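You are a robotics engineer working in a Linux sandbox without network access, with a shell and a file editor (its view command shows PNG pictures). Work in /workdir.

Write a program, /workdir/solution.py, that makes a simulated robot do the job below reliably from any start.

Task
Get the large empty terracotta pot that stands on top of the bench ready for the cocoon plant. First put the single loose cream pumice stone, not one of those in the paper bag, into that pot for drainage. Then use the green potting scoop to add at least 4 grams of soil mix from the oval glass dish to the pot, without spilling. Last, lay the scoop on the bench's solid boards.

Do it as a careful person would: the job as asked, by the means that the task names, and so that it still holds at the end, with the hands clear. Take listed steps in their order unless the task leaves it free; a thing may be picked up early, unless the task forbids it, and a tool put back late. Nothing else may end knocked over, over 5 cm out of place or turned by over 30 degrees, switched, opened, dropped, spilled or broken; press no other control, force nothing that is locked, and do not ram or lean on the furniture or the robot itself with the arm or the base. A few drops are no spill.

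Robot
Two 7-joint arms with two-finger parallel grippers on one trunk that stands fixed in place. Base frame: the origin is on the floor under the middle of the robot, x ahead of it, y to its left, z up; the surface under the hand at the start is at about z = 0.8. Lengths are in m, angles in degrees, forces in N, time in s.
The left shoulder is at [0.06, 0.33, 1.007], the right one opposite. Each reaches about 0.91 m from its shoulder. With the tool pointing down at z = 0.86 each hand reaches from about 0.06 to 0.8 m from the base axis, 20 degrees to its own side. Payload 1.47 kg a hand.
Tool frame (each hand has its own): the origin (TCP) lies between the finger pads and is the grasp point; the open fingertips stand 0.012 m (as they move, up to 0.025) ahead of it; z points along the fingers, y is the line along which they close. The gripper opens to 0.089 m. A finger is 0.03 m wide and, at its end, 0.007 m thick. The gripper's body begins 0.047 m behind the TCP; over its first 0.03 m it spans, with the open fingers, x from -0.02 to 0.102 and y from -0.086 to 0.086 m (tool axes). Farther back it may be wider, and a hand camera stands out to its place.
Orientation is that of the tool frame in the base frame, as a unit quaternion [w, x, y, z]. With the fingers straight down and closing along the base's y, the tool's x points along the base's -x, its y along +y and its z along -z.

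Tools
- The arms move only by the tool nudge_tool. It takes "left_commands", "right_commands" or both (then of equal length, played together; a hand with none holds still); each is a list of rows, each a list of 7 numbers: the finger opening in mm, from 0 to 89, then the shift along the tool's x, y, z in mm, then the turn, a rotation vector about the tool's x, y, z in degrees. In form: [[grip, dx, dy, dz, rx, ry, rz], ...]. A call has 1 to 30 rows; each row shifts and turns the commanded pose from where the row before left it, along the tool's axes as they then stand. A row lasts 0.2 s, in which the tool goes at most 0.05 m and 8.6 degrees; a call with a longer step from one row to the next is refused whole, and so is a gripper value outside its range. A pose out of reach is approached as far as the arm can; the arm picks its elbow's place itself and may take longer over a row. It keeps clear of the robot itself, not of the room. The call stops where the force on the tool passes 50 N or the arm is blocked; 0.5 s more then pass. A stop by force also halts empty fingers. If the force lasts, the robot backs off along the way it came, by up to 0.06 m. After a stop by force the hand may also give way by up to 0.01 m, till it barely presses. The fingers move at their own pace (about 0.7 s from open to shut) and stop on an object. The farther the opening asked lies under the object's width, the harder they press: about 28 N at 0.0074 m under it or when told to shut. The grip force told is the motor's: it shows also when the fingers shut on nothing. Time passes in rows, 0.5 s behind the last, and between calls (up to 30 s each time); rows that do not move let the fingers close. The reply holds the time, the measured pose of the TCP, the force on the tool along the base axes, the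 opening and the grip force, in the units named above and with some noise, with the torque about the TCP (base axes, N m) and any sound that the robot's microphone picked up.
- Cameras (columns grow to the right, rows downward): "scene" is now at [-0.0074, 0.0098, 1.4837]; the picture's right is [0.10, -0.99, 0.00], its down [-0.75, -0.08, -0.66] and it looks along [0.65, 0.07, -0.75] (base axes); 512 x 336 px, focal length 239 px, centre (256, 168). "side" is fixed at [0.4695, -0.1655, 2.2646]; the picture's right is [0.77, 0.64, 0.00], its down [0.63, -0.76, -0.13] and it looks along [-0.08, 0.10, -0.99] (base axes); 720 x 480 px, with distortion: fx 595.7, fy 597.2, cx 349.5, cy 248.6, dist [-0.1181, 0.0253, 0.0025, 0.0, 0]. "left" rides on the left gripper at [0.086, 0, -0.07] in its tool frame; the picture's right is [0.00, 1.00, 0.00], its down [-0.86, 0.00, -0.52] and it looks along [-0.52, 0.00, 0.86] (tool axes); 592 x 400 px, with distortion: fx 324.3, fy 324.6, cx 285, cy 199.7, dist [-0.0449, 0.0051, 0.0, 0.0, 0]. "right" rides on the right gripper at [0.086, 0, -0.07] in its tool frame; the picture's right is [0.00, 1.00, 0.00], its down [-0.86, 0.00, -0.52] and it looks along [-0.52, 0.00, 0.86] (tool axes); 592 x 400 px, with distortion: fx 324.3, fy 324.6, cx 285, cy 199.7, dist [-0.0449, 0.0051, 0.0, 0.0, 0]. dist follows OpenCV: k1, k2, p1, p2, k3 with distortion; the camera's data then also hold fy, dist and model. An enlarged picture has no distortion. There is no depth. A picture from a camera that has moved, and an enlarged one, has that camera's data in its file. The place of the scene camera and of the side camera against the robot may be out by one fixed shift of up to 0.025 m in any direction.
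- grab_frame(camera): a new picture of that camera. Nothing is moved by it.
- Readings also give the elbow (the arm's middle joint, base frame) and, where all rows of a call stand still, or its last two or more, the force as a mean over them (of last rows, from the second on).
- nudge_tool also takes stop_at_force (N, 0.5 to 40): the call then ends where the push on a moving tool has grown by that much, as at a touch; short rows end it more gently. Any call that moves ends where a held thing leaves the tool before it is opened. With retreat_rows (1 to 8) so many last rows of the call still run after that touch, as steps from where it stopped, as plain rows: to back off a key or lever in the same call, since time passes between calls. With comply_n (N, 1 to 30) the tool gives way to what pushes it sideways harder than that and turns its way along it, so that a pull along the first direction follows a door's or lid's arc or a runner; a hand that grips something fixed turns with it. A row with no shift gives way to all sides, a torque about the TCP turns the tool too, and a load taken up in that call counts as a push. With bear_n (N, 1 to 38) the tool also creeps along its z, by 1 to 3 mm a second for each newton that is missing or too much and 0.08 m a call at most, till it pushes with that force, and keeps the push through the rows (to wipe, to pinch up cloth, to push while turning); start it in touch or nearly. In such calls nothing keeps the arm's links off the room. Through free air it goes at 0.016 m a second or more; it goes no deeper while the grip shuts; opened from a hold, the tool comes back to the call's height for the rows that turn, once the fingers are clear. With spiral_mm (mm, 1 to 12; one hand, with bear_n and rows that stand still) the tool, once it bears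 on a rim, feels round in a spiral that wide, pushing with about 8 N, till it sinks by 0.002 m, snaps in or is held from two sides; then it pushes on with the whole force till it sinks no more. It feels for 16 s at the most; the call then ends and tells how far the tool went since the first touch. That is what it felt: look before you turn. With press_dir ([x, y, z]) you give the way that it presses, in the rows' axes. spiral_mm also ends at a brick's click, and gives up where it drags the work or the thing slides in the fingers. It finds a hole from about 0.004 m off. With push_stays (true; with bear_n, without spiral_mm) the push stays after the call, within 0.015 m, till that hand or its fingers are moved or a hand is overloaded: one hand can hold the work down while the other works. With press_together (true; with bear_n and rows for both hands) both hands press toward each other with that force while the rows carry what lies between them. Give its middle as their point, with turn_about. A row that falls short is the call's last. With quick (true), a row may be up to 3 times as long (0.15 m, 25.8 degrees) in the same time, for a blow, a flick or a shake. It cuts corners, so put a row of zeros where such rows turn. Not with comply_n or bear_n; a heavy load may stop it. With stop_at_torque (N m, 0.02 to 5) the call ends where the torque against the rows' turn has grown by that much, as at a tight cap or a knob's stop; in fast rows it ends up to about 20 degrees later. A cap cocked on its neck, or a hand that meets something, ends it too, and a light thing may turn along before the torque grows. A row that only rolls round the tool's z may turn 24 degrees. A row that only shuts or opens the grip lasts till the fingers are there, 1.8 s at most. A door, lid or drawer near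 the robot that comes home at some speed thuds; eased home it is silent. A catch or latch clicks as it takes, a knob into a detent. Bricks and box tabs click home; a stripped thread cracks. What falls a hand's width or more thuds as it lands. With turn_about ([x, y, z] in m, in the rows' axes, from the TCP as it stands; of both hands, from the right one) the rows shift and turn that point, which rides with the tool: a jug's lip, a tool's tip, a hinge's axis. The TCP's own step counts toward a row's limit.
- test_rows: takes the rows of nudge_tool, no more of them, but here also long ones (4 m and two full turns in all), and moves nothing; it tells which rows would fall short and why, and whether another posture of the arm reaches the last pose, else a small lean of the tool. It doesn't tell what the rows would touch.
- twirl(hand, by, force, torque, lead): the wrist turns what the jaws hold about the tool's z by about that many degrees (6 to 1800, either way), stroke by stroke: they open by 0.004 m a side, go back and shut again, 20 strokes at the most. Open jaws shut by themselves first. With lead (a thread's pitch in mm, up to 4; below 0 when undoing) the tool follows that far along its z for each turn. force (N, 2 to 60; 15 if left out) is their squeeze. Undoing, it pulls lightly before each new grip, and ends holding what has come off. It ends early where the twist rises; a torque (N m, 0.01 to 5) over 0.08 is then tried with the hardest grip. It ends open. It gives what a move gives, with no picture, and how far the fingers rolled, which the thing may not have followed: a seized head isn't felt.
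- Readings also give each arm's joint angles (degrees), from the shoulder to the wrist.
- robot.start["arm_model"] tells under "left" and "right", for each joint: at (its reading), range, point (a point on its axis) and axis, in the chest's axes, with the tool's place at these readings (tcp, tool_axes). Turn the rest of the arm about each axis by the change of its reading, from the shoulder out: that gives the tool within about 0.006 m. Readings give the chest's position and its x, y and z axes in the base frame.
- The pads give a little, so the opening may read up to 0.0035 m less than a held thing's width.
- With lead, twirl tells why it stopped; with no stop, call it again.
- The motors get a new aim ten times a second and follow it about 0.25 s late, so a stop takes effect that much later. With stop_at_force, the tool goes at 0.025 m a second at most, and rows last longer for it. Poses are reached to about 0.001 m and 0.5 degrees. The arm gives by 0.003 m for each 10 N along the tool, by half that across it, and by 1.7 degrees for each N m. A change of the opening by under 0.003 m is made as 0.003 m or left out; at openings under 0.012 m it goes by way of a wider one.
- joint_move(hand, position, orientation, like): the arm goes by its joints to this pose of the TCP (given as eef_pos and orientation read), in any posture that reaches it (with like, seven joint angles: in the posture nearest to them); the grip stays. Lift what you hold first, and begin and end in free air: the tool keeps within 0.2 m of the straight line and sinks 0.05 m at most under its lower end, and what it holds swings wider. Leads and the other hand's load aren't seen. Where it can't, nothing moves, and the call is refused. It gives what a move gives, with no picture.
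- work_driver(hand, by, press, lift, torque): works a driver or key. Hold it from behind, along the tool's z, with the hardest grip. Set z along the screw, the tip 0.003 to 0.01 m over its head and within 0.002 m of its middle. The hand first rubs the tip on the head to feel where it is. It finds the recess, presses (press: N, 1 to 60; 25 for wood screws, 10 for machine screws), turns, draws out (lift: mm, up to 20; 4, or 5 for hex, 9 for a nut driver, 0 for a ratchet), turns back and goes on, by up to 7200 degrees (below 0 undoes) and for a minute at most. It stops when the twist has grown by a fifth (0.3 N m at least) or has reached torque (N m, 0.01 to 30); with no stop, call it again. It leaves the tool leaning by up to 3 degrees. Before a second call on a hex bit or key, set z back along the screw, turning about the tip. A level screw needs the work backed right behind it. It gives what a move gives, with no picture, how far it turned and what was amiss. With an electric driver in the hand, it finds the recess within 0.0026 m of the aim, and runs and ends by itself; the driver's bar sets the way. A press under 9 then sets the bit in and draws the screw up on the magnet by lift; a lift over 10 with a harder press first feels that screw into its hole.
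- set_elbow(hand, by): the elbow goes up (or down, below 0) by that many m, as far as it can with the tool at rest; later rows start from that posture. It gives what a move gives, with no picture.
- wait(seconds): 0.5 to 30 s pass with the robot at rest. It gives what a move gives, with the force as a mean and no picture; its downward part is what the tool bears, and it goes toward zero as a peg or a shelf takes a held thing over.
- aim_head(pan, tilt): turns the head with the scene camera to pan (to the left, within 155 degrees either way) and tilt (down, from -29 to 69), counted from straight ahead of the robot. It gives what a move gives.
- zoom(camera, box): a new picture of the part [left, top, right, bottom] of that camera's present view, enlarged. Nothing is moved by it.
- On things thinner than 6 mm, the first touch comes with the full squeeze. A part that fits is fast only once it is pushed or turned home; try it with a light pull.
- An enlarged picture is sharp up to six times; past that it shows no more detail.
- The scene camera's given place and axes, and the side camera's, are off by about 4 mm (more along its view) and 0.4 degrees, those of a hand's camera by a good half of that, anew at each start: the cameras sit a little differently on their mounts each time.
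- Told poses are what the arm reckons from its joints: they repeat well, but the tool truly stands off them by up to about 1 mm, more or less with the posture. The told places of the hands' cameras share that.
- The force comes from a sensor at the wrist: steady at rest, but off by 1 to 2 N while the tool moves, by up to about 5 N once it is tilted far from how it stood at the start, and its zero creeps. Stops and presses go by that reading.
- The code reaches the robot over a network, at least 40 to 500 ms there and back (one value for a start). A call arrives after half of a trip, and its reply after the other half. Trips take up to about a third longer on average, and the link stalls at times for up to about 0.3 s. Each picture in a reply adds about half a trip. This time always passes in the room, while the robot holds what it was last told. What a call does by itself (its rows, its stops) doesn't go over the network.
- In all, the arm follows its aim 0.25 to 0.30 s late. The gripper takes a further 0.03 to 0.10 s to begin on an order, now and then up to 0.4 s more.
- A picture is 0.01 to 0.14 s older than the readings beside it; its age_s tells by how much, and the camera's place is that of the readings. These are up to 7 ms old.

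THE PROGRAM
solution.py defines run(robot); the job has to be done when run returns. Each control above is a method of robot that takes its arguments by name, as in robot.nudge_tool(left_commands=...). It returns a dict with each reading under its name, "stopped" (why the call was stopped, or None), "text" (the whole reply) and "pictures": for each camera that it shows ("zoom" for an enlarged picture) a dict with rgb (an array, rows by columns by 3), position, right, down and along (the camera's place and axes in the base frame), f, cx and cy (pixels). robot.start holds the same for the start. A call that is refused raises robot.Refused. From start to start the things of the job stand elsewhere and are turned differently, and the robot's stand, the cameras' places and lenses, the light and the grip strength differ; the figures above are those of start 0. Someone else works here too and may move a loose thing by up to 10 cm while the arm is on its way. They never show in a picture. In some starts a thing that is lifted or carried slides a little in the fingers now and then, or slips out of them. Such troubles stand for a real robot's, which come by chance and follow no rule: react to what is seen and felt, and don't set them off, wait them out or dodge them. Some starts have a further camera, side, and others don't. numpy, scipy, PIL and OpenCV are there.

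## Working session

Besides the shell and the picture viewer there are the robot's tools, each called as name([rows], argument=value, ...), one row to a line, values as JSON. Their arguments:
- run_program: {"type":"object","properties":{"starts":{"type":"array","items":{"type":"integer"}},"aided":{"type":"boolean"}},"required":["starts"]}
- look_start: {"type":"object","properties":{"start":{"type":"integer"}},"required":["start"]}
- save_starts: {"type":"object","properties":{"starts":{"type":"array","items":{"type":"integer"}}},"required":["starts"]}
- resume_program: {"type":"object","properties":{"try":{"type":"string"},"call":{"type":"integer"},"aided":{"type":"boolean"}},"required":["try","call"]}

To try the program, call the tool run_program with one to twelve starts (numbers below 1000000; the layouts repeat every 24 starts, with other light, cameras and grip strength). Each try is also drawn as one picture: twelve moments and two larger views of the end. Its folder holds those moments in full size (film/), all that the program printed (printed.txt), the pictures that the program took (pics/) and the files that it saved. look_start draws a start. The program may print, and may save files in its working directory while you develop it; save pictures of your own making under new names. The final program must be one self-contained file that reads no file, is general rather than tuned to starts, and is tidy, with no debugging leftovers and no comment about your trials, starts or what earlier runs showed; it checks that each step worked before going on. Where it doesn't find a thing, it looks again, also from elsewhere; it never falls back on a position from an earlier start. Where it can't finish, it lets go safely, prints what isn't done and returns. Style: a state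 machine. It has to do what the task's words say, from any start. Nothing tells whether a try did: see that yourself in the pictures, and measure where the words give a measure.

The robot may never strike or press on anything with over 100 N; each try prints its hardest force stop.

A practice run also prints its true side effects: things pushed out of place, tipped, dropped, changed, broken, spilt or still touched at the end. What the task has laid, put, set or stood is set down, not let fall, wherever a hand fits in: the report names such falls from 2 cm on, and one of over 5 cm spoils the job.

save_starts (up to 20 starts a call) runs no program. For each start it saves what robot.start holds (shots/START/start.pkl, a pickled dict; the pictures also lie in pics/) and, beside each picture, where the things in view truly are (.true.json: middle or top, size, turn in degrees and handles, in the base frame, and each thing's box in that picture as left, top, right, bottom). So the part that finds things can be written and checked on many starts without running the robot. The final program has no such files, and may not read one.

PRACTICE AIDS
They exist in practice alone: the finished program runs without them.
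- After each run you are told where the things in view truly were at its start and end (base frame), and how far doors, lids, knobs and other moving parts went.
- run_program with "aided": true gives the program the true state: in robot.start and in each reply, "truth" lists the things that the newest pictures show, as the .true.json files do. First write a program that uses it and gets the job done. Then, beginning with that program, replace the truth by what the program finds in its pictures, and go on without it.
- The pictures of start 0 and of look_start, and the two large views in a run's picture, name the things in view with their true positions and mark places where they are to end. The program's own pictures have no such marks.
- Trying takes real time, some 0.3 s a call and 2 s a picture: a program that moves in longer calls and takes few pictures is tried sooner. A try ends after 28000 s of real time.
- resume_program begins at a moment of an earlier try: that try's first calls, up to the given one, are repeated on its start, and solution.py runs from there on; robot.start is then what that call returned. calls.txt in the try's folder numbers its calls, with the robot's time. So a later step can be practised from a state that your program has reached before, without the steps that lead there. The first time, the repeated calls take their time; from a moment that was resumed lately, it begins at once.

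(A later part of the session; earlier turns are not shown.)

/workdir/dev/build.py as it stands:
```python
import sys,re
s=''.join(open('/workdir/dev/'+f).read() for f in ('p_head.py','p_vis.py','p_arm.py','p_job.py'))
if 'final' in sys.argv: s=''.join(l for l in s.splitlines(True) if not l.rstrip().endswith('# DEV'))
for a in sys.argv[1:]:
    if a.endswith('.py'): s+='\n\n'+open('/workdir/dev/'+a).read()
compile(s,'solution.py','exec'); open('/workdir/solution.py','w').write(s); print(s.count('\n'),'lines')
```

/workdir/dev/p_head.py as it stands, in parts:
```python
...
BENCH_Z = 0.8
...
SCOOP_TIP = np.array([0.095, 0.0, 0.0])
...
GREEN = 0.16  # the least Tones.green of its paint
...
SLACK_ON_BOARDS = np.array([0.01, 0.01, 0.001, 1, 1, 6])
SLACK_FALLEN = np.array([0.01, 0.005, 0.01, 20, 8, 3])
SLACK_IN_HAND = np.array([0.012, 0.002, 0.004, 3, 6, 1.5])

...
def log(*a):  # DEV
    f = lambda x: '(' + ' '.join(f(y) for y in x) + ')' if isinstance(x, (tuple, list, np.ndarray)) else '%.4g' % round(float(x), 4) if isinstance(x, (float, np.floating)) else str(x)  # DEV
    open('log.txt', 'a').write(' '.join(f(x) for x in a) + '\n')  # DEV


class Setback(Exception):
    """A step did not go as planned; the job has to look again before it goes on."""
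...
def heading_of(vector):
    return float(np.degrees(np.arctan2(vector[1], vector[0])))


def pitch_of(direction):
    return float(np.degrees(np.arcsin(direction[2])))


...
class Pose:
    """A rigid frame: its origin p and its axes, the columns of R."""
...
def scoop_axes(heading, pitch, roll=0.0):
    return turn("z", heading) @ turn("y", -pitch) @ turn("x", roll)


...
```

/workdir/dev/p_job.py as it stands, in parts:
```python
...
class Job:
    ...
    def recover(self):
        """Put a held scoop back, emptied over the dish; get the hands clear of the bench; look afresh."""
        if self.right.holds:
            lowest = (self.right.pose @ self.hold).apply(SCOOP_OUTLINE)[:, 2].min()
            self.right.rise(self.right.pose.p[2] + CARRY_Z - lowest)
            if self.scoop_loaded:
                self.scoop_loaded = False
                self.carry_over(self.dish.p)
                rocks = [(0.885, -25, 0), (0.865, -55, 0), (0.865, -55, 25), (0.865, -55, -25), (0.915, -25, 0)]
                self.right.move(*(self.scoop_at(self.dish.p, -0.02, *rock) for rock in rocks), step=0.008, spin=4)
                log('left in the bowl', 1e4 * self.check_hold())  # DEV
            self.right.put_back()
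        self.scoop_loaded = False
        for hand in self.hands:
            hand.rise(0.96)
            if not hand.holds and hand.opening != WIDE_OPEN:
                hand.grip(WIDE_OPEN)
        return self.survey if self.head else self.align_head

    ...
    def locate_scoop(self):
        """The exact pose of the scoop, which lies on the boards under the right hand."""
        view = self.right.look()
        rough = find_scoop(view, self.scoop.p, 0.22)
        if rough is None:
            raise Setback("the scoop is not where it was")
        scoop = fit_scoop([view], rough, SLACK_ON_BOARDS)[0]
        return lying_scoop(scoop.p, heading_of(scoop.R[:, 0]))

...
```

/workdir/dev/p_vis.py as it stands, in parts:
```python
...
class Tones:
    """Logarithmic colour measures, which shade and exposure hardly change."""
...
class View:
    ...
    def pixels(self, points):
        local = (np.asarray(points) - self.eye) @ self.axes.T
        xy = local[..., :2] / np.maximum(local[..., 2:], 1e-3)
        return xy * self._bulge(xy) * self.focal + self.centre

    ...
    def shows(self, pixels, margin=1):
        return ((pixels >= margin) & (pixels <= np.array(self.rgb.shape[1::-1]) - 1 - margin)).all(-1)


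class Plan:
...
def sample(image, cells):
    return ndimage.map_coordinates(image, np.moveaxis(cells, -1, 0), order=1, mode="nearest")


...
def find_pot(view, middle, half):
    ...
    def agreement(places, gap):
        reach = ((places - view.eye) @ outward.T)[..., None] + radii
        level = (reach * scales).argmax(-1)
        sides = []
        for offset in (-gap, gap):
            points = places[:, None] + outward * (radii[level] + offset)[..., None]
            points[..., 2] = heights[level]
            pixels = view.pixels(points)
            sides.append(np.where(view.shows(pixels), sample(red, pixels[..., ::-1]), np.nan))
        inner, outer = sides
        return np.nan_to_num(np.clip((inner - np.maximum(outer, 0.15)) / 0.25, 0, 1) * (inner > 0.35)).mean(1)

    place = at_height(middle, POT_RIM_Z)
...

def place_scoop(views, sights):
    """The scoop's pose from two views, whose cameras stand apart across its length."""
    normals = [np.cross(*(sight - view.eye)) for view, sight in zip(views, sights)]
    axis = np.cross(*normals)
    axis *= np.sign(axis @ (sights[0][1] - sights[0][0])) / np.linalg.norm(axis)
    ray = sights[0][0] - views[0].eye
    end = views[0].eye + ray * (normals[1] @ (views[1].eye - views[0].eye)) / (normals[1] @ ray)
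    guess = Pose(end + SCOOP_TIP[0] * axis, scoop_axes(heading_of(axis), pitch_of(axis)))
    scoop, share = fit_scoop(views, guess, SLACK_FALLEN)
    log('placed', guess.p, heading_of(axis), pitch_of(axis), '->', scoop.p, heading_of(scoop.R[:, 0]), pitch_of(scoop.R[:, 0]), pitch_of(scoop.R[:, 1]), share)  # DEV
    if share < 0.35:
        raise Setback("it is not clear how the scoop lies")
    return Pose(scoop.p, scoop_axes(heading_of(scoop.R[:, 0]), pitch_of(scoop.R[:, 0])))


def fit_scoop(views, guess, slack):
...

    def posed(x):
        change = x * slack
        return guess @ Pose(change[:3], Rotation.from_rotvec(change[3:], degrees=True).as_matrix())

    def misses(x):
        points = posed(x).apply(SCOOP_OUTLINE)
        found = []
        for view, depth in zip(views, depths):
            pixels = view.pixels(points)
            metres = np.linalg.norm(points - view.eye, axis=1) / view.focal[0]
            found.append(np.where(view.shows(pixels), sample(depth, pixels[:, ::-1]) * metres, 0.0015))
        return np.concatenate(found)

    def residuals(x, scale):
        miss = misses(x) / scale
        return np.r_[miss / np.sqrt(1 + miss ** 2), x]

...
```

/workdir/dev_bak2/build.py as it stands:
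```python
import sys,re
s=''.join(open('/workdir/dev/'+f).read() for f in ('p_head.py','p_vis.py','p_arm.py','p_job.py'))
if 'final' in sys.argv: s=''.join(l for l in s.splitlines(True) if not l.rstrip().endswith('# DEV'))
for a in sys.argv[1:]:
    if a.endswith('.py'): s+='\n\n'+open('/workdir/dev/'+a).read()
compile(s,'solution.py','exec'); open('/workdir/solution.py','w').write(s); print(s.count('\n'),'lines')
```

run_program(starts=[192,204,194,206,210,209,212,211,196], aided=true)

```text
start 192: the program ran to its end; ended at 245 s after 127 calls; force stops 0; side effects: none; picture: runs/024_start192/film.png
truly, at the start (base frame, m): pumice stone middle [0.36, 0.382, 0.811], turned -6.0 degrees; large terracotta pot middle [0.388, -0.229, 0.849], turned -116.0 degrees; green potting scoop middle [0.402, -0.37, 0.804], turned 9.0 degrees; oval glass dish middle [0.39, 0.1, 0.826], turned -90.0 degrees; potting bench top [0.46, 0.05, 0.8], turned -90.0 degrees; cocoon plant leaf middle [0.528, -0.027, 0.805], turned 40.0 degrees; cocoon plant leaf middle [0.583, 0.041, 0.805], turned -70.0 degrees; sprung prong of the tweezer spoon middle [0.565, 0.261, 0.805], turned to -0.0 degrees (shut 0.0, open 15.0); tool drawer middle [0.416, 0.05, 0.705], slid to 0.0 (shut 0.0, open 0.32); cocoon plant leaf middle [0.572, -0.103, 0.805], turned -140.0 degrees; tweezer spoon middle [0.581, 0.285, 0.805], turned 70.0 degrees; cream glazed pot middle [0.575, -0.335, 0.858], turned -90.0 degrees; shrivelled leaf middle [0.543, -0.182, 0.803], turned -55.0 degrees
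truly, at the end (base frame, m): pumice stone middle [0.36, 0.382, 0.811], turned -6.0 degrees; large terracotta pot middle [0.388, -0.229, 0.849], turned -116.0 degrees; green potting scoop middle [0.4, -0.417, 0.804], turned 59.0 degrees; oval glass dish middle [0.39, 0.1, 0.826], turned -90.0 degrees; potting bench top [0.46, 0.05, 0.8], turned -90.0 degrees; lid middle [0.6, 0.605, 0.894], turned -90.0 degrees; pebble cup middle [0.575, -0.495, 0.838], turned -90.0 degrees; fertiliser jar middle [0.6, 0.605, 0.849], turned -90.0 degrees; cream glazed pot middle [0.575, -0.335, 0.858], turned -90.0 degrees; fertiliser saucer middle [0.625, 0.44, 0.809], turned -90.0 degrees; kitchen scale tare button middle [0.509, 0.74, 0.819], slid to -0.0 (shut 0.0, open 0.002); moisture meter middle [0.675, -0.668, 0.813], turned -90.0 degrees; tweezer spoon middle [0.581, 0.285, 0.805], turned 70.0 degrees; pot saucer middle [0.575, -0.71, 0.81], turned -90.0 degrees
truly, parts that move: sprung prong of the tweezer spoon turns from 0 (shut) to 15 (open) degrees: -0 at the start, -0 to -0 on the way, -0 at the end; tool drawer slides from 0 (shut) to 320 (open) mm: 0 at the start, 0 to 0 on the way, 0 at the end; kitchen scale tare button slides from 0 (shut) to 2 (open) mm: -0 at the start, -0 to -0 on the way, -0 at the end; cloth drawer slides from 0 (shut) to 320 (open) mm: 0 at the start, 0 to 0 on the way, 0 at the end
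MODE pot40
dig: the right hand lost what it held
pick_scoop: the right hand lost what it held
soil area 29.9 poured 11.5 {'survey': 4, 'pick_scoop': 4, 'dig': 2, 'recover': 2, 'lay_scoop': 2}
Done: the stone and the soil mix are in the pot, and the scoop lies on the bench.

start 204: the program ran to its end; ended at 208 s after 109 calls; force stops 0; side effects: none; picture: runs/024_start204/film.png
truly, at the start (base frame, m): pumice stone middle [0.409, 0.459, 0.811], turned 68.0 degrees; large terracotta pot middle [0.4, -0.1, 0.849], turned -90.0 degrees; green potting scoop middle [0.454, -0.341, 0.804], turned 82.0 degrees; oval glass dish middle [0.39, 0.15, 0.826], turned -90.0 degrees; potting bench top [0.46, 0.1, 0.8], turned -90.0 degrees; shrivelled leaf middle [0.543, -0.132, 0.803], turned -55.0 degrees; cream glazed pot middle [0.575, -0.285, 0.858], turned -90.0 degrees; cocoon plant leaf middle [0.572, -0.053, 0.805], turned -140.0 degrees; cocoon plant leaf middle [0.528, 0.022, 0.805], turned 40.0 degrees
truly, at the end (base frame, m): pumice stone middle [0.409, 0.459, 0.811], turned 68.0 degrees; large terracotta pot middle [0.4, -0.1, 0.849], turned -90.0 degrees; green potting scoop middle [0.394, -0.355, 0.804], turned 59.0 degrees; oval glass dish middle [0.39, 0.15, 0.826], turned -90.0 degrees; potting bench top [0.46, 0.1, 0.8], turned -90.0 degrees; lid middle [0.6, 0.655, 0.894], turned -90.0 degrees; pebble cup middle [0.575, -0.445, 0.838], turned -90.0 degrees; fertiliser jar middle [0.6, 0.655, 0.849], turned -90.0 degrees; fertiliser saucer middle [0.625, 0.49, 0.809], turned -90.0 degrees; cream glazed pot middle [0.575, -0.285, 0.858], turned -90.0 degrees; tweezer spoon middle [0.581, 0.335, 0.805], turned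 70.0 degrees; pot saucer middle [0.575, -0.66, 0.81], turned -90.0 degrees; sprung prong of the tweezer spoon middle [0.565, 0.311, 0.805], turned to -0.0 degrees (shut 0.0, open 15.0); moisture meter middle [0.675, -0.618, 0.813], turned -90.0 degrees
truly, parts that move: sprung prong of the tweezer spoon turns from 0 (shut) to 15 (open) degrees: -0 at the start, -0 to -0 on the way, -0 at the end; tool drawer slides from 0 (shut) to 320 (open) mm: 0 at the start, 0 to 0 on the way, 0 at the end; cloth drawer slides from 0 (shut) to 320 (open) mm: 0 at the start, 0 to 0 on the way, 0 at the end
MODE pot100
dig: the right hand lost what it held
soil area 37.6 poured 15.8 {'survey': 3, 'pick_scoop': 3, 'dig': 2, 'lay_scoop': 2}
Done: the stone and the soil mix are in the pot, and the scoop lies on the bench.

start 194: the program ran to its end; ended at 249 s after 148 calls; force stops 0; side effects: none; picture: runs/024_start194/film.png
truly, at the start (base frame, m): pumice stone middle [0.346, 0.275, 0.811], turned -63.0 degrees; large terracotta pot middle [0.45, -0.2, 0.849], turned -90.0 degrees; green potting scoop middle [0.341, -0.435, 0.804], turned -72.0 degrees; oval glass dish middle [0.44, 0.05, 0.826], turned -90.0 degrees; potting bench top [0.51, 0.0, 0.8], turned -90.0 degrees; cream glazed pot middle [0.625, -0.385, 0.858], turned -90.0 degrees; shrivelled leaf middle [0.593, -0.232, 0.803], turned -55.0 degrees; cocoon plant leaf middle [0.622, -0.153, 0.805], turned -140.0 degrees
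truly, at the end (base frame, m): pumice stone middle [0.346, 0.275, 0.811], turned -63.0 degrees; large terracotta pot middle [0.45, -0.2, 0.849], turned -90.0 degrees; green potting scoop middle [0.384, -0.491, 0.804], turned 60.0 degrees; oval glass dish middle [0.44, 0.05, 0.826], turned -90.0 degrees; potting bench top [0.51, 0.0, 0.8], turned -90.0 degrees; lid middle [0.65, 0.555, 0.894], turned -90.0 degrees; pebble cup middle [0.625, -0.545, 0.838], turned -90.0 degrees; cream glazed pot middle [0.625, -0.385, 0.858], turned -90.0 degrees; fertiliser jar middle [0.65, 0.555, 0.849], turned -90.0 degrees; kitchen scale tare button middle [0.559, 0.69, 0.819], slid to -0.0 (shut 0.0, open 0.002); fertiliser saucer middle [0.675, 0.39, 0.809], turned -90.0 degrees
truly, parts that move: kitchen scale tare button slides from 0 (shut) to 2 (open) mm: -0 at the start, -0 to -0 on the way, -0 at the end; tool drawer slides from 0 (shut) to 320 (open) mm: 0 at the start, 0 to 0 on the way, 0 at the end; cloth drawer slides from 0 (shut) to 320 (open) mm: 0 at the start, 0 to 0 on the way, 0 at the end; sprung prong of the tweezer spoon turns from 0 (shut) to 15 (open) degrees: -0 at the start, -0 to -0 on the way, -0 at the end
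MODE near
dig: the right hand lost what it held
fetch_scoop: the right hand lost what it held
lay_scoop: the right hand lost what it held
soil area 30.6 poured 11.9 {'survey': 5, 'pick_scoop': 5, 'dig': 2, 'recover': 3, 'fetch_scoop': 2, 'lay_scoop': 3}
Done: the stone and the soil mix are in the pot, and the scoop lies on the bench.

start 206: the program ran to its end; ended at 208 s after 111 calls; force stops 0; side effects: none; picture: runs/024_start206/film.png
truly, at the start (base frame, m): pumice stone middle [0.295, 0.269, 0.811], turned -150.0 degrees; large terracotta pot middle [0.467, -0.144, 0.849], turned -172.0 degrees; green potting scoop middle [0.333, -0.36, 0.804], turned 126.0 degrees; oval glass dish middle [0.44, 0.1, 0.826], turned -90.0 degrees; potting bench top [0.51, 0.05, 0.8], turned -90.0 degrees; cocoon plant leaf middle [0.578, -0.027, 0.805], turned 40.0 degrees; cocoon plant leaf middle [0.633, 0.041, 0.805], turned -70.0 degrees
truly, at the end (base frame, m): pumice stone middle [0.295, 0.269, 0.811], turned -150.0 degrees; large terracotta pot middle [0.467, -0.144, 0.849], turned -172.0 degrees; green potting scoop middle [0.38, -0.361, 0.804], turned 60.0 degrees; oval glass dish middle [0.44, 0.1, 0.826], turned -90.0 degrees; potting bench top [0.51, 0.05, 0.8], turned -90.0 degrees; lid middle [0.65, 0.605, 0.894], turned -90.0 degrees; pebble cup middle [0.625, -0.495, 0.838], turned -90.0 degrees; fertiliser jar middle [0.65, 0.605, 0.849], turned -90.0 degrees; cream glazed pot middle [0.625, -0.335, 0.858], turned -90.0 degrees; fertiliser saucer middle [0.675, 0.44, 0.809], turned -90.0 degrees
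truly, parts that move: tool drawer slides from 0 (shut) to 320 (open) mm: 0 at the start, 0 to 0 on the way, 0 at the end; cloth drawer slides from 0 (shut) to 320 (open) mm: 0 at the start, 0 to 0 on the way, 0 at the end; sprung prong of the tweezer spoon turns from 0 (shut) to 15 (open) degrees: -0 at the start, -0 to -0 on the way, -0 at the end
MODE mouth
dig: the right hand lost what it held
soil area 29.7 poured 12.7 {'survey': 3, 'pick_scoop': 3, 'dig': 2, 'lay_scoop': 2}
Done: the stone and the soil mix are in the pot, and the scoop lies on the bench.

start 210: the program ran to its end; ended at 152 s after 92 calls; force stops 0; side effects: none; picture: runs/024_start210/film.png
truly, at the start (base frame, m): pumice stone middle [0.512, 0.345, 0.811], turned 18.0 degrees; large terracotta pot middle [0.312, -0.162, 0.849], turned 148.0 degrees; green potting scoop middle [0.421, -0.35, 0.804], turned -53.0 degrees; oval glass dish middle [0.39, 0.1, 0.826], turned -90.0 degrees; potting bench top [0.46, 0.05, 0.8], turned -90.0 degrees; shrivelled leaf middle [0.543, -0.182, 0.803], turned -55.0 degrees; cream glazed pot middle [0.575, -0.335, 0.858], turned -90.0 degrees; cocoon plant leaf middle [0.528, -0.028, 0.805], turned 40.0 degrees; cocoon plant leaf middle [0.583, 0.041, 0.805], turned -70.0 degrees; cocoon plant leaf middle [0.572, -0.103, 0.805], turned -140.0 degrees
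truly, at the end (base frame, m): pumice stone middle [0.512, 0.345, 0.811], turned 18.0 degrees; large terracotta pot middle [0.312, -0.162, 0.849], turned 148.0 degrees; green potting scoop middle [0.421, -0.349, 0.804], turned 60.0 degrees; oval glass dish middle [0.39, 0.1, 0.826], turned -90.0 degrees; potting bench top [0.46, 0.05, 0.8], turned -90.0 degrees; lid middle [0.6, 0.605, 0.894], turned -90.0 degrees; pebble cup middle [0.575, -0.495, 0.838], turned -90.0 degrees; fertiliser jar middle [0.6, 0.605, 0.849], turned -90.0 degrees; cream glazed pot middle [0.575, -0.335, 0.858], turned -90.0 degrees; fertiliser saucer middle [0.625, 0.44, 0.809], turned -90.0 degrees; kitchen scale tare button middle [0.509, 0.74, 0.819], slid to -0.0 (shut 0.0, open 0.002); moisture meter middle [0.675, -0.668, 0.813], turned -90.0 degrees; tweezer spoon middle [0.581, 0.285, 0.805], turned 70.0 degrees; pot saucer middle [0.575, -0.71, 0.81], turned -90.0 degrees; sprung prong of the tweezer spoon middle [0.565, 0.261, 0.805], turned to -0.0 degrees (shut 0.0, open 15.0)
truly, parts that move: kitchen scale tare button slides from 0 (shut) to 2 (open) mm: -0 at the start, -0 to -0 on the way, -0 at the end; sprung prong of the tweezer spoon turns from 0 (shut) to 15 (open) degrees: -0 at the start, -0 to -0 on the way, -0 at the end; tool drawer slides from 0 (shut) to 320 (open) mm: 0 at the start, 0 to 0 on the way, 0 at the end; cloth drawer slides from 0 (shut) to 320 (open) mm: 0 at the start, 0 to 0 on the way, 0 at the end
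MODE rim1
dig: the right hand lost what it held
soil area 36.3 poured 14.3 {'survey': 3, 'pick_scoop': 3, 'dig': 2}
Done: the stone and the soil mix are in the pot, and the scoop lies on the bench.

start 209: the program ran to its end; ended at 273 s after 140 calls; force stops 0; side effects: none; picture: runs/024_start209/film.png
truly, at the start (base frame, m): pumice stone middle [0.237, 0.481, 0.811], turned 87.0 degrees; large terracotta pot middle [0.34, -0.113, 0.849], turned 61.0 degrees; green potting scoop middle [0.456, -0.362, 0.804], turned -78.0 degrees; oval glass dish middle [0.39, 0.15, 0.826], turned -90.0 degrees; potting bench top [0.46, 0.1, 0.8], turned -90.0 degrees; shrivelled leaf middle [0.543, -0.132, 0.803], turned -55.0 degrees; cream glazed pot middle [0.575, -0.285, 0.858], turned -90.0 degrees; cocoon plant leaf middle [0.572, -0.053, 0.805], turned -140.0 degrees; cocoon plant leaf middle [0.528, 0.023, 0.805], turned 40.0 degrees; cocoon plant leaf middle [0.583, 0.091, 0.805], turned -70.0 degrees
truly, at the end (base frame, m): pumice stone middle [0.237, 0.481, 0.811], turned 87.0 degrees; large terracotta pot middle [0.34, -0.113, 0.849], turned 61.0 degrees; green potting scoop middle [0.412, -0.418, 0.804], turned 60.0 degrees; oval glass dish middle [0.39, 0.15, 0.826], turned -90.0 degrees; potting bench top [0.46, 0.1, 0.8], turned -90.0 degrees; lid middle [0.6, 0.655, 0.894], turned -90.0 degrees; pebble cup middle [0.575, -0.445, 0.838], turned -90.0 degrees; fertiliser jar middle [0.6, 0.655, 0.849], turned -90.0 degrees; fertiliser saucer middle [0.625, 0.49, 0.809], turned -90.0 degrees; cream glazed pot middle [0.575, -0.285, 0.858], turned -90.0 degrees; pot saucer middle [0.575, -0.66, 0.81], turned -90.0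 degrees; tweezer spoon middle [0.581, 0.335, 0.805], turned 70.0 degrees; moisture meter middle [0.675, -0.618, 0.813], turned -90.0 degrees
truly, parts that move: sprung prong of the tweezer spoon turns from 0 (shut) to 15 (open) degrees: -0 at the start, -0 to -0 on the way, -0 at the end; tool drawer slides from 0 (shut) to 320 (open) mm: 0 at the start, 0 to 0 on the way, 0 at the end; cloth drawer slides from 0 (shut) to 320 (open) mm: 0 at the start, 0 to 0 on the way, 0 at the end; meter needle turns from -48 (shut) to 48 (open) degrees: -46 at the start, -46 to -46 on the way, -46 at the end
MODE loaded
pour: FAULT
soil area 38.7 poured 12.9 {'survey': 3, 'pick_scoop': 3, 'lay_scoop': 2, 'dig': 2, 'pour': 2}
Done: the stone and the soil mix are in the pot, and the scoop lies on the bench.

start 212: the program ran to its end; ended at 158 s after 89 calls; force stops 0; side effects: none; picture: runs/024_start212/film.png
truly, at the start (base frame, m): pumice stone middle [0.292, 0.507, 0.811], turned 119.0 degrees; large terracotta pot middle [0.295, -0.152, 0.849], turned 178.0 degrees; green potting scoop middle [0.344, -0.291, 0.804], turned -12.0 degrees; oval glass dish middle [0.39, 0.1, 0.826], turned -90.0 degrees; potting bench top [0.46, 0.05, 0.8], turned -90.0 degrees; shrivelled leaf middle [0.543, -0.182, 0.803], turned -55.0 degrees; cream glazed pot middle [0.575, -0.335, 0.858], turned -90.0 degrees; sprung prong of the tweezer spoon middle [0.565, 0.261, 0.805], turned to -0.0 degrees (shut 0.0, open 15.0); cocoon plant leaf middle [0.572, -0.103, 0.805], turned -140.0 degrees; cocoon plant leaf middle [0.528, -0.028, 0.805], turned 40.0 degrees; cocoon plant leaf middle [0.583, 0.041, 0.805], turned -70.0 degrees; tweezer spoon middle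 [0.581, 0.285, 0.805], turned 70.0 degrees
truly, at the end (base frame, m): pumice stone middle [0.292, 0.507, 0.811], turned 119.0 degrees; large terracotta pot middle [0.295, -0.152, 0.849], turned 178.0 degrees; green potting scoop middle [0.361, -0.302, 0.804], turned 60.0 degrees; oval glass dish middle [0.39, 0.1, 0.826], turned -90.0 degrees; potting bench top [0.46, 0.05, 0.8], turned -90.0 degrees; lid middle [0.6, 0.605, 0.894], turned -90.0 degrees; pebble cup middle [0.575, -0.495, 0.838], turned -90.0 degrees; fertiliser jar middle [0.6, 0.605, 0.849], turned -90.0 degrees; cream glazed pot middle [0.575, -0.335, 0.858], turned -90.0 degrees; fertiliser saucer middle [0.625, 0.44, 0.809], turned -90.0 degrees; kitchen scale tare button middle [0.509, 0.74, 0.819], slid to -0.0 (shut 0.0, open 0.002); moisture meter middle [0.675, -0.668, 0.813], turned -90.0 degrees; tweezer spoon middle [0.581, 0.285, 0.805], turned 70.0 degrees; pot saucer middle [0.575, -0.71, 0.81], turned -90.0 degrees; sprung prong of the tweezer spoon middle [0.565, 0.261, 0.805], turned to -0.0 degrees (shut 0.0, open 15.0)
truly, parts that move: sprung prong of the tweezer spoon turns from 0 (shut) to 15 (open) degrees: -0 at the start, -0 to -0 on the way, -0 at the end; kitchen scale tare button slides from 0 (shut) to 2 (open) mm: -0 at the start, -0 to -0 on the way, -0 at the end; tool drawer slides from 0 (shut) to 320 (open) mm: 0 at the start, 0 to 0 on the way, 0 at the end; cloth drawer slides from 0 (shut) to 320 (open) mm: 0 at the start, 0 to 0 on the way, 0 at the end
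MODE rim2
dig: the right hand lost what it held
soil area 35.0 poured 13.8 {'survey': 3, 'pick_scoop': 2, 'dig': 2}
Done: the stone and the soil mix are in the pot, and the scoop lies on the bench.

start 211: the program ran to its end; ended at 146 s after 87 calls; force stops 0; side effects: none; picture: runs/024_start211/film.png
truly, at the start (base frame, m): pumice stone middle [0.259, 0.318, 0.811], turned 108.0 degrees; large terracotta pot middle [0.431, -0.169, 0.849], turned -178.0 degrees; green potting scoop middle [0.414, -0.433, 0.804], turned 106.0 degrees; oval glass dish middle [0.346, 0.112, 0.826], turned 101.0 degrees; potting bench top [0.46, 0.05, 0.8], turned -90.0 degrees; cocoon plant leaf middle [0.583, 0.041, 0.805], turned -70.0 degrees; cream glazed pot middle [0.575, -0.335, 0.858], turned -90.0 degrees; cocoon plant leaf middle [0.528, -0.028, 0.805], turned 40.0 degrees; shrivelled leaf middle [0.543, -0.182, 0.803], turned -55.0 degrees; cocoon plant leaf middle [0.572, -0.103, 0.805], turned -140.0 degrees; sprung prong of the tweezer spoon middle [0.565, 0.261, 0.805], turned to -0.0 degrees (shut 0.0, open 15.0); tweezer spoon middle [0.581, 0.285, 0.805], turned 70.0 degrees; pebble cup middle [0.575, -0.495, 0.838], turned -90.0 degrees; tool drawer middle [0.416, 0.05, 0.705], slid to 0.0 (shut 0.0, open 0.32)
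truly, at the end (base frame, m): pumice stone middle [0.259, 0.318, 0.811], turned 108.0 degrees; large terracotta pot middle [0.431, -0.169, 0.849], turned -178.0 degrees; green potting scoop middle [0.398, -0.435, 0.804], turned 61.0 degrees; oval glass dish middle [0.346, 0.112, 0.826], turned 101.0 degrees; potting bench top [0.46, 0.05, 0.8], turned -90.0 degrees; lid middle [0.6, 0.605, 0.894], turned -90.0 degrees; pebble cup middle [0.575, -0.495, 0.838], turned -90.0 degrees; fertiliser jar middle [0.6, 0.605, 0.849], turned -90.0 degrees; cream glazed pot middle [0.575, -0.335, 0.858], turned -90.0 degrees; fertiliser saucer middle [0.625, 0.44, 0.809], turned -90.0 degrees; moisture meter middle [0.675, -0.668, 0.813], turned -90.0 degrees; tweezer spoon middle [0.581, 0.285, 0.805], turned 70.0 degrees; pot saucer middle [0.575, -0.71, 0.81], turned -90.0 degrees; sprung prong of the tweezer spoon middle [0.565, 0.261, 0.805], turned to -0.0 degrees (shut 0.0, open 15.0)
truly, parts that move: sprung prong of the tweezer spoon turns from 0 (shut) to 15 (open) degrees: -0 at the start, -0 to -0 on the way, -0 at the end; tool drawer slides from 0 (shut) to 320 (open) mm: 0 at the start, 0 to 0 on the way, 0 at the end; cloth drawer slides from 0 (shut) to 320 (open) mm: 0 at the start, 0 to 0 on the way, 0 at the end; meter needle turns from -48 (shut) to 48 (open) degrees: -46 at the start, -46 to -46 on the way, -46 at the end
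MODE dish
dig: the right hand lost what it held
soil area 25.7 poured 13.6 {'survey': 3, 'pick_scoop': 2, 'dig': 2}
Done: the stone and the soil mix are in the pot, and the scoop lies on the bench.

start 196: the program ran to its end; ended at 81 s after 52 calls; force stops 0; side effects: big spoon on the floor; picture: runs/024_start196/film.png
truly, at the start (base frame, m): pumice stone middle [0.514, 0.363, 0.811], turned 177.0 degrees; large terracotta pot middle [0.418, -0.123, 0.849], turned -176.0 degrees; green potting scoop middle [0.348, -0.296, 0.804], turned 154.0 degrees; oval glass dish middle [0.398, 0.137, 0.826], turned -90.0 degrees; potting bench top [0.51, 0.05, 0.8], turned -90.0 degrees; shrivelled leaf middle [0.593, -0.182, 0.803], turned -55.0 degrees; cocoon plant leaf middle [0.578, -0.028, 0.805], turned 40.0 degrees; cream glazed pot middle [0.625, -0.335, 0.858], turned -90.0 degrees; cocoon plant leaf middle [0.633, 0.041, 0.805], turned -70.0 degrees; cocoon plant leaf middle [0.622, -0.103, 0.805], turned -140.0 degrees; sprung prong of the tweezer spoon middle [0.615, 0.261, 0.805], turned to -0.0 degrees (shut 0.0, open 15.0)
truly, at the end (base frame, m): pumice stone middle [0.514, 0.363, 0.811], turned 177.0 degrees; large terracotta pot middle [0.418, -0.123, 0.849], turned -176.0 degrees; green potting scoop middle [0.368, -0.329, 0.004], turned -43.0 degrees; oval glass dish middle [0.398, 0.137, 0.826], turned -90.0 degrees; potting bench top [0.51, 0.05, 0.8], turned -90.0 degrees; lid middle [0.65, 0.605, 0.894], turned -90.0 degrees; pebble cup middle [0.625, -0.495, 0.838], turned -90.0 degrees; fertiliser jar middle [0.65, 0.605, 0.849], turned -90.0 degrees; cream glazed pot middle [0.625, -0.335, 0.858],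 turned -90.0 degrees; fertiliser saucer middle [0.675, 0.44, 0.809], turned -90.0 degrees; kitchen scale tare button middle [0.559, 0.74, 0.819], slid to -0.0 (shut 0.0, open 0.002)
truly, parts that move: sprung prong of the tweezer spoon turns from 0 (shut) to 15 (open) degrees: -0 at the start, -0 to -0 on the way, -0 at the end; kitchen scale tare button slides from 0 (shut) to 2 (open) mm: -0 at the start, -0 to -0 on the way, -0 at the end; tool drawer slides from 0 (shut) to 320 (open) mm: 0 at the start, 0 to 0 on the way, 0 at the end; cloth drawer slides from 0 (shut) to 320 (open) mm: 0 at the start, 0 to 0 on the way, -0 at the end
MODE shoulder
dig: the right hand lost what it held
fetch_scoop: the place is out of the right hand's reach
fetch_scoop: the place is out of the right hand's reach
fetch_scoop: the place is out of the right hand's reach
fetch_scoop: the place is out of the right hand's reach
fetch_scoop: the place is out of the right hand's reach
fetch_scoop: the place is out of the right hand's reach
fetch_scoop: the place is out of the right hand's reach
Not done: the pot is not seen to hold 4 g of soil mix; the scoop has not been laid on the boards.
```

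```bash
cd /workdir/runs; for s in 192 204 194 206 210 209 212 211; do echo "--- $s"; grep -E '^(== (fetch|lay|dig|pick_sc)|!!|placed|fetch|lean|left in|hold)' 024_start$s/log.txt | cut -c1-150 | awk '/^hold/{if(p=="hold")next; p="hold"; print; next}{p=""; print}' | grep -v '^== pick_scoop' | tr '\n' '|' | cut -c1-1300; echo; done; echo; sed -n '/== fetch_scoop/,/== dig/p' 024_start194/log.txt | grep -vE '^(pot|dish|scoop |patch)' | sed -E 's/\(pumic[^g]*\(large[^g]*//; s/\(oval.*//; s/ F \(.*\) (None|stopped)/ \1/' | cut -c1-130 | head -70
```

```text
--- 192
lean 26|== dig 49.2|!! the right hand lost what it held|lean None|== fetch_scoop 70.9|placed (0.3995 -0.2535 0.8712) 124 -42.54 -> (0.401 -0.2552 0.8733) 124 -42.99 -3.878 0.7477|fetch (-0.05 0) 26 0|== lay_scoop 96.7|hold 0.9953 (0.0511 0.0025 0.0418) 22.2 -0.6453 load 0|lean 26|!! the right hand lost what it held|lean 26|== dig 161.8|hold 1 (-0.0007 0.0027 0.0212) 21.41 0.2526 load 0|== lay_scoop 215.4|hold 1 (-0.0022 0.0026 0.0168) 25.43 -0.7285 load 0|

--- 204
lean 26|== dig 47.1|!! the right hand lost what it held|lean None|== fetch_scoop 67.7|placed (0.4115 -0.1201 0.8764) 120 -42.25 -> (0.4133 -0.1229 0.8816) 119.6 -42.37 -1.682 0.8411|fetch (-0.05 0) 26 0|== lay_scoop 93.3|hold 1 (0.0463 -0.002 0.0393) 19.63 0.027 load 0|lean 26|== dig 128.3|hold 1 (0.0048 -0.0014 0.0206) 19.94 0.2011 load 0|== lay_scoop 179.8|hold 1 (0.0067 -0.0017 0.0169) 24.43 0.4668 load 0|

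--- 194
lean 26|== dig 41.9|!! the right hand lost what it held|lean None|== fetch_scoop 58.9|placed (0.3633 -0.2185 0.8079) -74.89 4.925 -> (0.362 -0.2155 0.8113) -75.46 6.903 7.134 0.9089|fetch (-0.07 0) 26 0|!! the right hand lost what it held|lean None|== fetch_scoop 89.8|placed (0.3622 -0.2131 0.8088) -75.27 4.903 -> (0.3606 -0.2094 0.8123) -75.86 8.077 9.393 0.9206|fetch (-0.07 0) 26 0|== lay_scoop 114.5|hold 0.9579 (0.0609 0.0002 0.0567) 18.96 -0.0844 load 0.38|lean 26|== dig 150.5|hold 1 (0.0045 0.0015 0.0229) 21.99 0.0033 load 0|== lay_scoop 195.7|hold 0.9953 (-0.0015 0.0009 0.02) 25.47 0.2141 load 0|!! the right hand lost what it held|lean 26|== lay_scoop 226.2|hold 0.9953 (-0.0001 0.0003 0.0223) 23.75 0.1372 load 0|

--- 206
lean 26|== dig 48.3|!! the right hand lost what it held|lean None|== fetch_scoop 66.2|placed (0.4797 -0.1607 0.902) 120.1 4.768 -> (0.4818 -0.1632 0.9036) 119.8 6.643 7.39 0.9836|fetch (-0.05 0) 26 0|== lay_scoop 94|hold 1 (0.0503 -0.0003 0.0394) 19.91 -0.2343 load 0|lean 26|== dig 127.1|hold 1 (0.0032 0.0003 0.0225) 21.58 -0.0665 load 0|== lay_scoop 178.1|hold 1 (0.0053 0 0.0215) 23.39 -0.5354 load 0|

--- 210
lean 26|== dig 40.3|!! the right hand lost what it held|lean 26|lean None|== fetch_scoop 61.7|placed (0.4786 -0.0533 0.8513) 120.2 27.73 -> (0.4804 -0.0556 0.8535) 120.1 28.57 4.872 0.9299|fetch (-0.003 0) 26 0|== dig 85.9|hold 1 (0.0058 -0.0007 0.0184) 22.48 0.1584 load 0|== lay_scoop 129.8|hold 1 (0.0073 -0.0001 0.0166) 24.85 -1.368 load 0|

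--- 209
lean None|== fetch_scoop 24.1|placed (0.4544 -0.362 0.8099) -77.79 4.877 -> (0.4526 -0.358 0.8153) -78.28 6.763 8.721 0.8341|fetch (-0.003 0) -12 0|== lay_scoop 49.1|hold 0.972 (0.0063 -0.0027 0.0159) -15.12 -0.1021 load 0|lean 26|== dig 85.1|hold 1 (0.005 -0.0016 0.0224) 21.25 0.3363 load 0|!! FAULT|hold 1 (0.0058 -0.0018 0.0207) 22.04 0.7197 load 1.35|left in the bowl 1.35|lean 26|== dig 174.5|hold 1 (0.0051 -0.0015 0.023) 20.57 -0.2649 load 1.91|== lay_scoop 247.5|hold 0.9626 (0.0058 -0.0029 0.022) 21.96 -0.0252 load 0|

--- 212
lean 12|== dig 43.5|!! the right hand lost what it held|lean None|== fetch_scoop 60.3|placed (0.4612 0.1359 0.8543) 117 -2.485 -> (0.4618 0.1336 0.8613) 117.2 -2.649 6.379 0.6425|fetch (-0.003 0) 26 0|== dig 83.8|hold 1 (0.0046 -0.0016 0.0183) 21.82 0.1867 load 0|== lay_scoop 131.6|hold 1 (-0.0009 -0.0014 0.0139) 28.23 0.3638 load 0|

--- 211
lean 26|== dig 42.8|!! the right hand lost what it held|lean None|== fetch_scoop 55.8|placed (0.3718 0.0883 0.8499) 118.8 6.724 -> (0.372 0.0865 0.8576) 119.2 6.564 -2.55 0.6145|fetch (-0.003 0) 26 0|== dig 78.1|hold 0.9953 (0.0063 -0.0014 0.0218) 25.68 0.1949 load 0|== lay_scoop 122.5|hold 1 (0.0062 -0.002 0.0235) 25.11 3.331 load 0|


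== fetch_scoop 58.9
  truth green (0.362 -0.217 0.804) -75 5) 
  nudge t 61.4 right (0.4404 -0.4997 1.16) w 0.0888 None
  truth green (0.362 -0.217 0.804) -75 5) 
  joint t 63.5 right (0.3184 -0.239 1.101) w 0.0888 (15 -61 3 147 4 70 -4) None
  truth green (0.362 -0.217 0.804) -75 5) 
  truth green (0.362 -0.217 0.804) -75 5) 
  joint t 65.2 right (0.2412 -0.2603 1.101) w 0.0888 (14 -79 2 151 4 84 -5) None
  truth green (0.362 -0.217 0.804) -75 5) 
placed (0.3633 -0.2185 0.8079) -74.89 4.925 -> (0.362 -0.2155 0.8113) -75.46 6.903 7.134 0.9089
fetch (-0.07 0) 26 0
  truth green (0.362 -0.217 0.804) -75 5) 
  nudge t 67.4 right (0.2414 -0.2604 1.101) w 0.0336 None
  truth green (0.362 -0.217 0.804) -75 5) 
  joint t 70.8 right (0.3421 -0.1367 1.05) w 0.0336 (16 -18 30 121 -15 89 121) None
  truth green (0.362 -0.217 0.804) -75 5) 
  nudge t 72.6 right (0.3413 -0.1371 0.9074) w 0.0336 None
  truth green (0.362 -0.217 0.804) -75 5) 
  nudge t 77.7 right (0.341 -0.1362 0.8289) w 0.0336 stopped in row 22 (right hand): the force on the tool changed by as much as w
  truth green (0.362 -0.217 0.804) -75 5) 
  nudge t 78.7 right (0.3407 -0.1361 0.8313) w 0.0336 None
  truth green (0.362 -0.217 0.804) -75 5) 
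  nudge t 80 right (0.3407 -0.1359 0.8314) w 0.0064 None
  truth green (0.362 -0.216 0.824) -75 5) 
  nudge t 81.4 right (0.3413 -0.1352 0.8511) w 0.0064 None
  truth green (0.361 -0.211 0.804) -76 5) 
  nudge t 82.9 right (0.3407 -0.1355 0.9527) w 0 stopped in row 4 (right hand): the held thing left the tool; the commanded pose i
!! the right hand lost what it held
== recover 82.9
  truth green (0.361 -0.211 0.804) -76 5) 
  nudge t 84.4 right (0.3409 -0.1353 0.9528) w 0.0888 None
== survey 84.4
  truth green (0.361 -0.211 0.804) -76 5) 
  nudge t 86 right (0.3404 -0.1356 1.049) w 0.0888 None
  truth green (0.361 -0.211 0.804) -76 5) 
  joint t 89.8 right (0.4397 -0.4999 1.161) w 0.0888 (0 -10 -21 95 -4 94 -21) None
  truth green (0.361 -0.211 0.804) -76 5) 
== pick_scoop 89.8
lean None
== fetch_scoop 89.8
  truth green (0.361 -0.211 0.804) -76 5) 
  nudge t 92.3 right (0.4397 -0.4998 1.16) w 0.0888 None
  truth green (0.361 -0.211 0.804) -76 5) 
  joint t 94.4 right (0.3176 -0.2319 1.101) w 0.0888 (16 -61 3 147 4 70 -4) None
  truth green (0.361 -0.211 0.804) -76 5) 
  truth green (0.361 -0.211 0.804) -76 5) 
  joint t 96.1 right (0.2403 -0.2527 1.101) w 0.0888 (16 -79 2 151 5 84 -5) None
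  truth green (0.361 -0.211 0.804) -76 5) 
placed (0.3622 -0.2131 0.8088) -75.27 4.903 -> (0.3606 -0.2094 0.8123) -75.86 8.077 9.393 0.9206
fetch (-0.07 0) 26 0
  truth green (0.361 -0.211 0.804) -76 5) 
  nudge t 98 right (0.2406 -0.2527 1.101) w 0.0336 None
  truth green (0.361 -0.211 0.804) -76 5) 
  joint t 101.5 right (0.3408 -0.1301 1.051) w 0.0336 (15 -17 32 120 -16 90 122) None
  truth green (0.361 -0.211 0.804) -76 5) 
  nudge t 103.3 right (0.3405 -0.1299 0.9075) w 0.0336 None
  truth green (0.361 -0.211 0.804) -76 5) 
  nudge t 108.5 right (0.3411 -0.1299 0.8288) w 0.0336 stopped in row 22 (right hand): the force on the tool changed by as much as
  truth green (0.361 -0.211 0.804) -76 5) 
  nudge t 109.5 right (0.3411 -0.13 0.8312) w 0.0336 None
  truth green (0.361 -0.211 0.804) -76 5) 
  nudge t 111 right (0.3411 -0.13 0.831) w 0.0067 None
  truth green (0.361 -0.211 0.824) -76 5) 
  nudge t 112.3 right (0.341 -0.1299 0.8507) w 0.0067 None
  truth green (0.36 -0.211 1.023) -76 5) 
  nudge t 114.5 right (0.3401 -0.1303 1.05) w 0.0067 None
== lay_scoop 114.5
  truth green (0.37 -0.431 1.019) 60 2) 
  joint t 120.1 right (0.3288 -0.5016 1.05) w 0.0067 (-25 -29 -20 131 16 82 -105) None
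  truth green (0.37 -0.431 1.003) 60 2) 
```

```bash
cd /workdir/runs; for s in 192 204 206 210 212 211; do grep -B1 '^placed' 024_start$s/log.txt | head -0; awk '/truth/{t=$0} /^placed/{match(t,/\(green [^)]*\)[^)]*\)/); print substr(t,RSTART,RLENGTH), $0}' 024_start$s/log.txt; done; grep -A3 -B8 'lost what' 024_start194/log.txt | tail -12 | sed -E 's/\(pumic[^g]*\(large[^g]*//; s/\(oval.*//' | cut -c1-150;  grep -A3 -B8 'lost what' 024_start192/log.txt | tail -12 | sed -E 's/\(pumic[^g]*\(large[^g]*//; s/\(oval.*//' | cut -c1-150
```

```text
(green (0.403 -0.255 0.869) 123 43) placed (0.3995 -0.2535 0.8712) 124 -42.54 -> (0.401 -0.2552 0.8733) 124 -42.99 -3.878 0.7477
(green (0.415 -0.126 0.87) 120 43) placed (0.4115 -0.1201 0.8764) 120 -42.25 -> (0.4133 -0.1229 0.8816) 119.6 -42.37 -1.682 0.8411
(green (0.48 -0.162 0.897) 120 5) placed (0.4797 -0.1607 0.902) 120.1 4.768 -> (0.4818 -0.1632 0.9036) 119.8 6.643 7.39 0.9836
(green (0.478 -0.053 0.841) 120 28) placed (0.4786 -0.0533 0.8513) 120.2 27.73 -> (0.4804 -0.0556 0.8535) 120.1 28.57 4.872 0.9299
(green (0.463 0.135 0.848) 117 18) placed (0.4612 0.1359 0.8543) 117 -2.485 -> (0.4618 0.1336 0.8613) 117.2 -2.649 6.379 0.6425
(green (0.371 0.084 0.842) 119 19) placed (0.3718 0.0883 0.8499) 118.8 6.724 -> (0.372 0.0865 0.8576) 119.2 6.564 -2.55 0.6145
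  nudge t 195.7 right (0.485 -0.2618 0.996) w 0.0091 F (0.1 0 -0.1) (-4 -4 6 116 14 75 -122) None
== lay_scoop 195.7
  truth green (0.365 -0.434 0.853) 60 7) 
  nudge t 199.2 right (0.3606 -0.4418 0.8802) w 0.0091 F (-0.1 -0.1 0) (-23 -19 -14 154 31 53 -117) None
  truth green (0.365 -0.434 0.853) 60 7) 
hold 0.9953 (-0.0015 0.0009 0.02) 25.47 0.2141 load 0
  truth green (0.367 -0.435 0.806) 60 5) 
  nudge t 200.6 right (0.3646 -0.4399 0.8593) w 0.0019 F (0 0 0) (-21 -16 -15 155 36 49 -122) None
!! the right hand lost what it held
== recover 200.6
  truth green (0.367 -0.435 0.804) 60 5) 
  nudge t 201.2 right (0.3644 -0.4392 0.8613) w 0 F (0.1 -0.2 0.3) (-21 -16 -15 155 35 49 -121) stopped in row 1 (right hand): the held thing left the
  truth green (0.402 -0.372 0.804) 29 5) 
  nudge t 129.3 right (0.3898 -0.3802 0.83) w 0.0335 F (-0.2 0 -0.5) (6 -20 -18 168 44 16 -83) None
  truth green (0.403 -0.374 0.805) 30 5) 
  nudge t 130.8 right (0.3899 -0.38 0.83) w 0.01 F (-0.3 0.3 -0.4) (6 -20 -18 168 44 16 -83) None
  truth green (0.403 -0.373 0.824) 30 5) 
  nudge t 132.4 right (0.3894 -0.379 0.8496) w 0.01 F (-0.4 0.3 -0.6) (-1 -25 -13 168 36 21 -76) None
  truth green (0.39 -0.377 0.804) 28 5) 
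  nudge t 134.2 right (0.3897 -0.3792 0.9581) w 0 F (-0.2 0.1 -0.5) (-12 -41 -6 160 22 45 -60) stopped in row 4 (right hand): the held thing left the 
!! the right hand lost what it held
== recover 134.2
  truth green (0.39 -0.377 0.804) 28 5) 
  nudge t 136.4 right (0.3897 -0.3791 0.9582) w 0.0888 F (-0.3 0.1 -0.3) (-12 -41 -6 160 22 45 -60) None
```

```bash
cd /workdir/dev; python - <<'E'
def sub(f,a,b,n=1):
    s=open(f).read(); assert s.count(a)==n,(f,a,s.count(a)); open(f,'w').write(s.replace(a,b))
sub('p_head.py','SLACK_FALLEN = np.array([0.01, 0.005, 0.01, 20, 8, 3])\n','')
s=open('p_vis.py').read()
a=s.index('    guess = Pose(end + SCOOP_TIP[0]'); b=s.index('    def posed(x):')
s=s[:a]+'''    log('placed', end + SCOOP_TIP[0] * axis, heading_of(axis), pitch_of(axis))  # DEV
    if not BENCH_Z - 0.01 < end[2] < BENCH_Z + 0.2:
        raise Setback("it is not clear how the scoop lies")
    return Pose(end + SCOOP_TIP[0] * axis, scoop_axes(heading_of(axis), pitch_of(axis)))


def fit_scoop(view, guess, slack):
    """Lay the scoop's outline on the green edges in the view. Slack tells how far the guess may be
    out, along and about the scoop's axes. Gives the pose and the share of the outline that fits."""
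    green = (Tones(view.rgb, 1.0).green > GREEN).astype(np.uint8)
    green = cv2.morphologyEx(green, cv2.MORPH_OPEN, np.ones((3, 3)))
    depth = cv2.distanceTransform(green, cv2.DIST_L2, 5) - cv2.distanceTransform(1 - green, cv2.DIST_L2, 5)
    depth = cv2.GaussianBlur(depth, (0, 0), 1.0)

'''+s[b:]
a=s.index('        found = []\n'); b=s.index('    def residuals(')
s=s[:a]+'''        pixels = view.pixels(points)
        metres = np.linalg.norm(points - view.eye, axis=1) / view.focal[0]
        return np.where(view.shows(pixels), sample(depth, pixels[:, ::-1]) * metres, 0.0015)

'''+s[b:]
s=s.replace('''def place_scoop(views, sights):
    """The scoop's pose from two views, whose cameras stand apart across its length."""''','''def triangulate_scoop(views, sights):
    """The scoop's pose from two sights of it, by cameras that stand apart across its length."""''')
open('p_vis.py','w').write(s)
sub('p_job.py','fit_scoop([view],','fit_scoop(view,',2)
sub('p_job.py','place_scoop(','triangulate_scoop(')
sub('p_job.py','(0.865, -55, 0), (0.865, -55, 25), (0.865, -55, -25)','(0.865, -65, 0), (0.865, -65, 25), (0.865, -65, -25)')
E
python build.py; cd ..; python - <<'E'
import glob,re,numpy as np
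for f in sorted(glob.glob('runs/0*_start*/log.txt')):
    run=int(f[5:8])
    if run in (22,23,24) or run<14: continue
    L=open(f).read().splitlines(); out=[]
    num=lambda l:[float(x) for x in re.findall(r'-?\d[\d.]*(?:e-?\d+)?',l)]
    for key,sl in (('pot ',slice(1,3)),('dish ',slice(1,3)),('scoop at',slice(0,2))):
        P=np.array([num(l)[sl] for l in L if l.startswith(key)])
        if len(P) and np.ptp(P,axis=0).max()>0.035: out.append((key,np.ptp(P,axis=0).round(3)))
    n=sum(l.startswith('== pick_stone') for l in L)
    if n>1: out.append(('pick_stone',n))
    if out: print(f[5:-8],out)
E
```

```text
1226 lines
016_start98 [('pick_stone', 2)]
017_start122 [('pick_stone', 2)]
017_start129 [('pick_stone', 2)]
018_start137 [('pick_stone', 5)]
018_start139 [('pick_stone', 7)]
019_start163 [('pick_stone', 7)]
020_start163 [('pick_stone', 5)]
020_start164 [('pick_stone', 8)]
020_start165 [('pick_stone', 8)]
021_start164 [('pick_stone', 4)]
021_start165 [('pick_stone', 2)]
```

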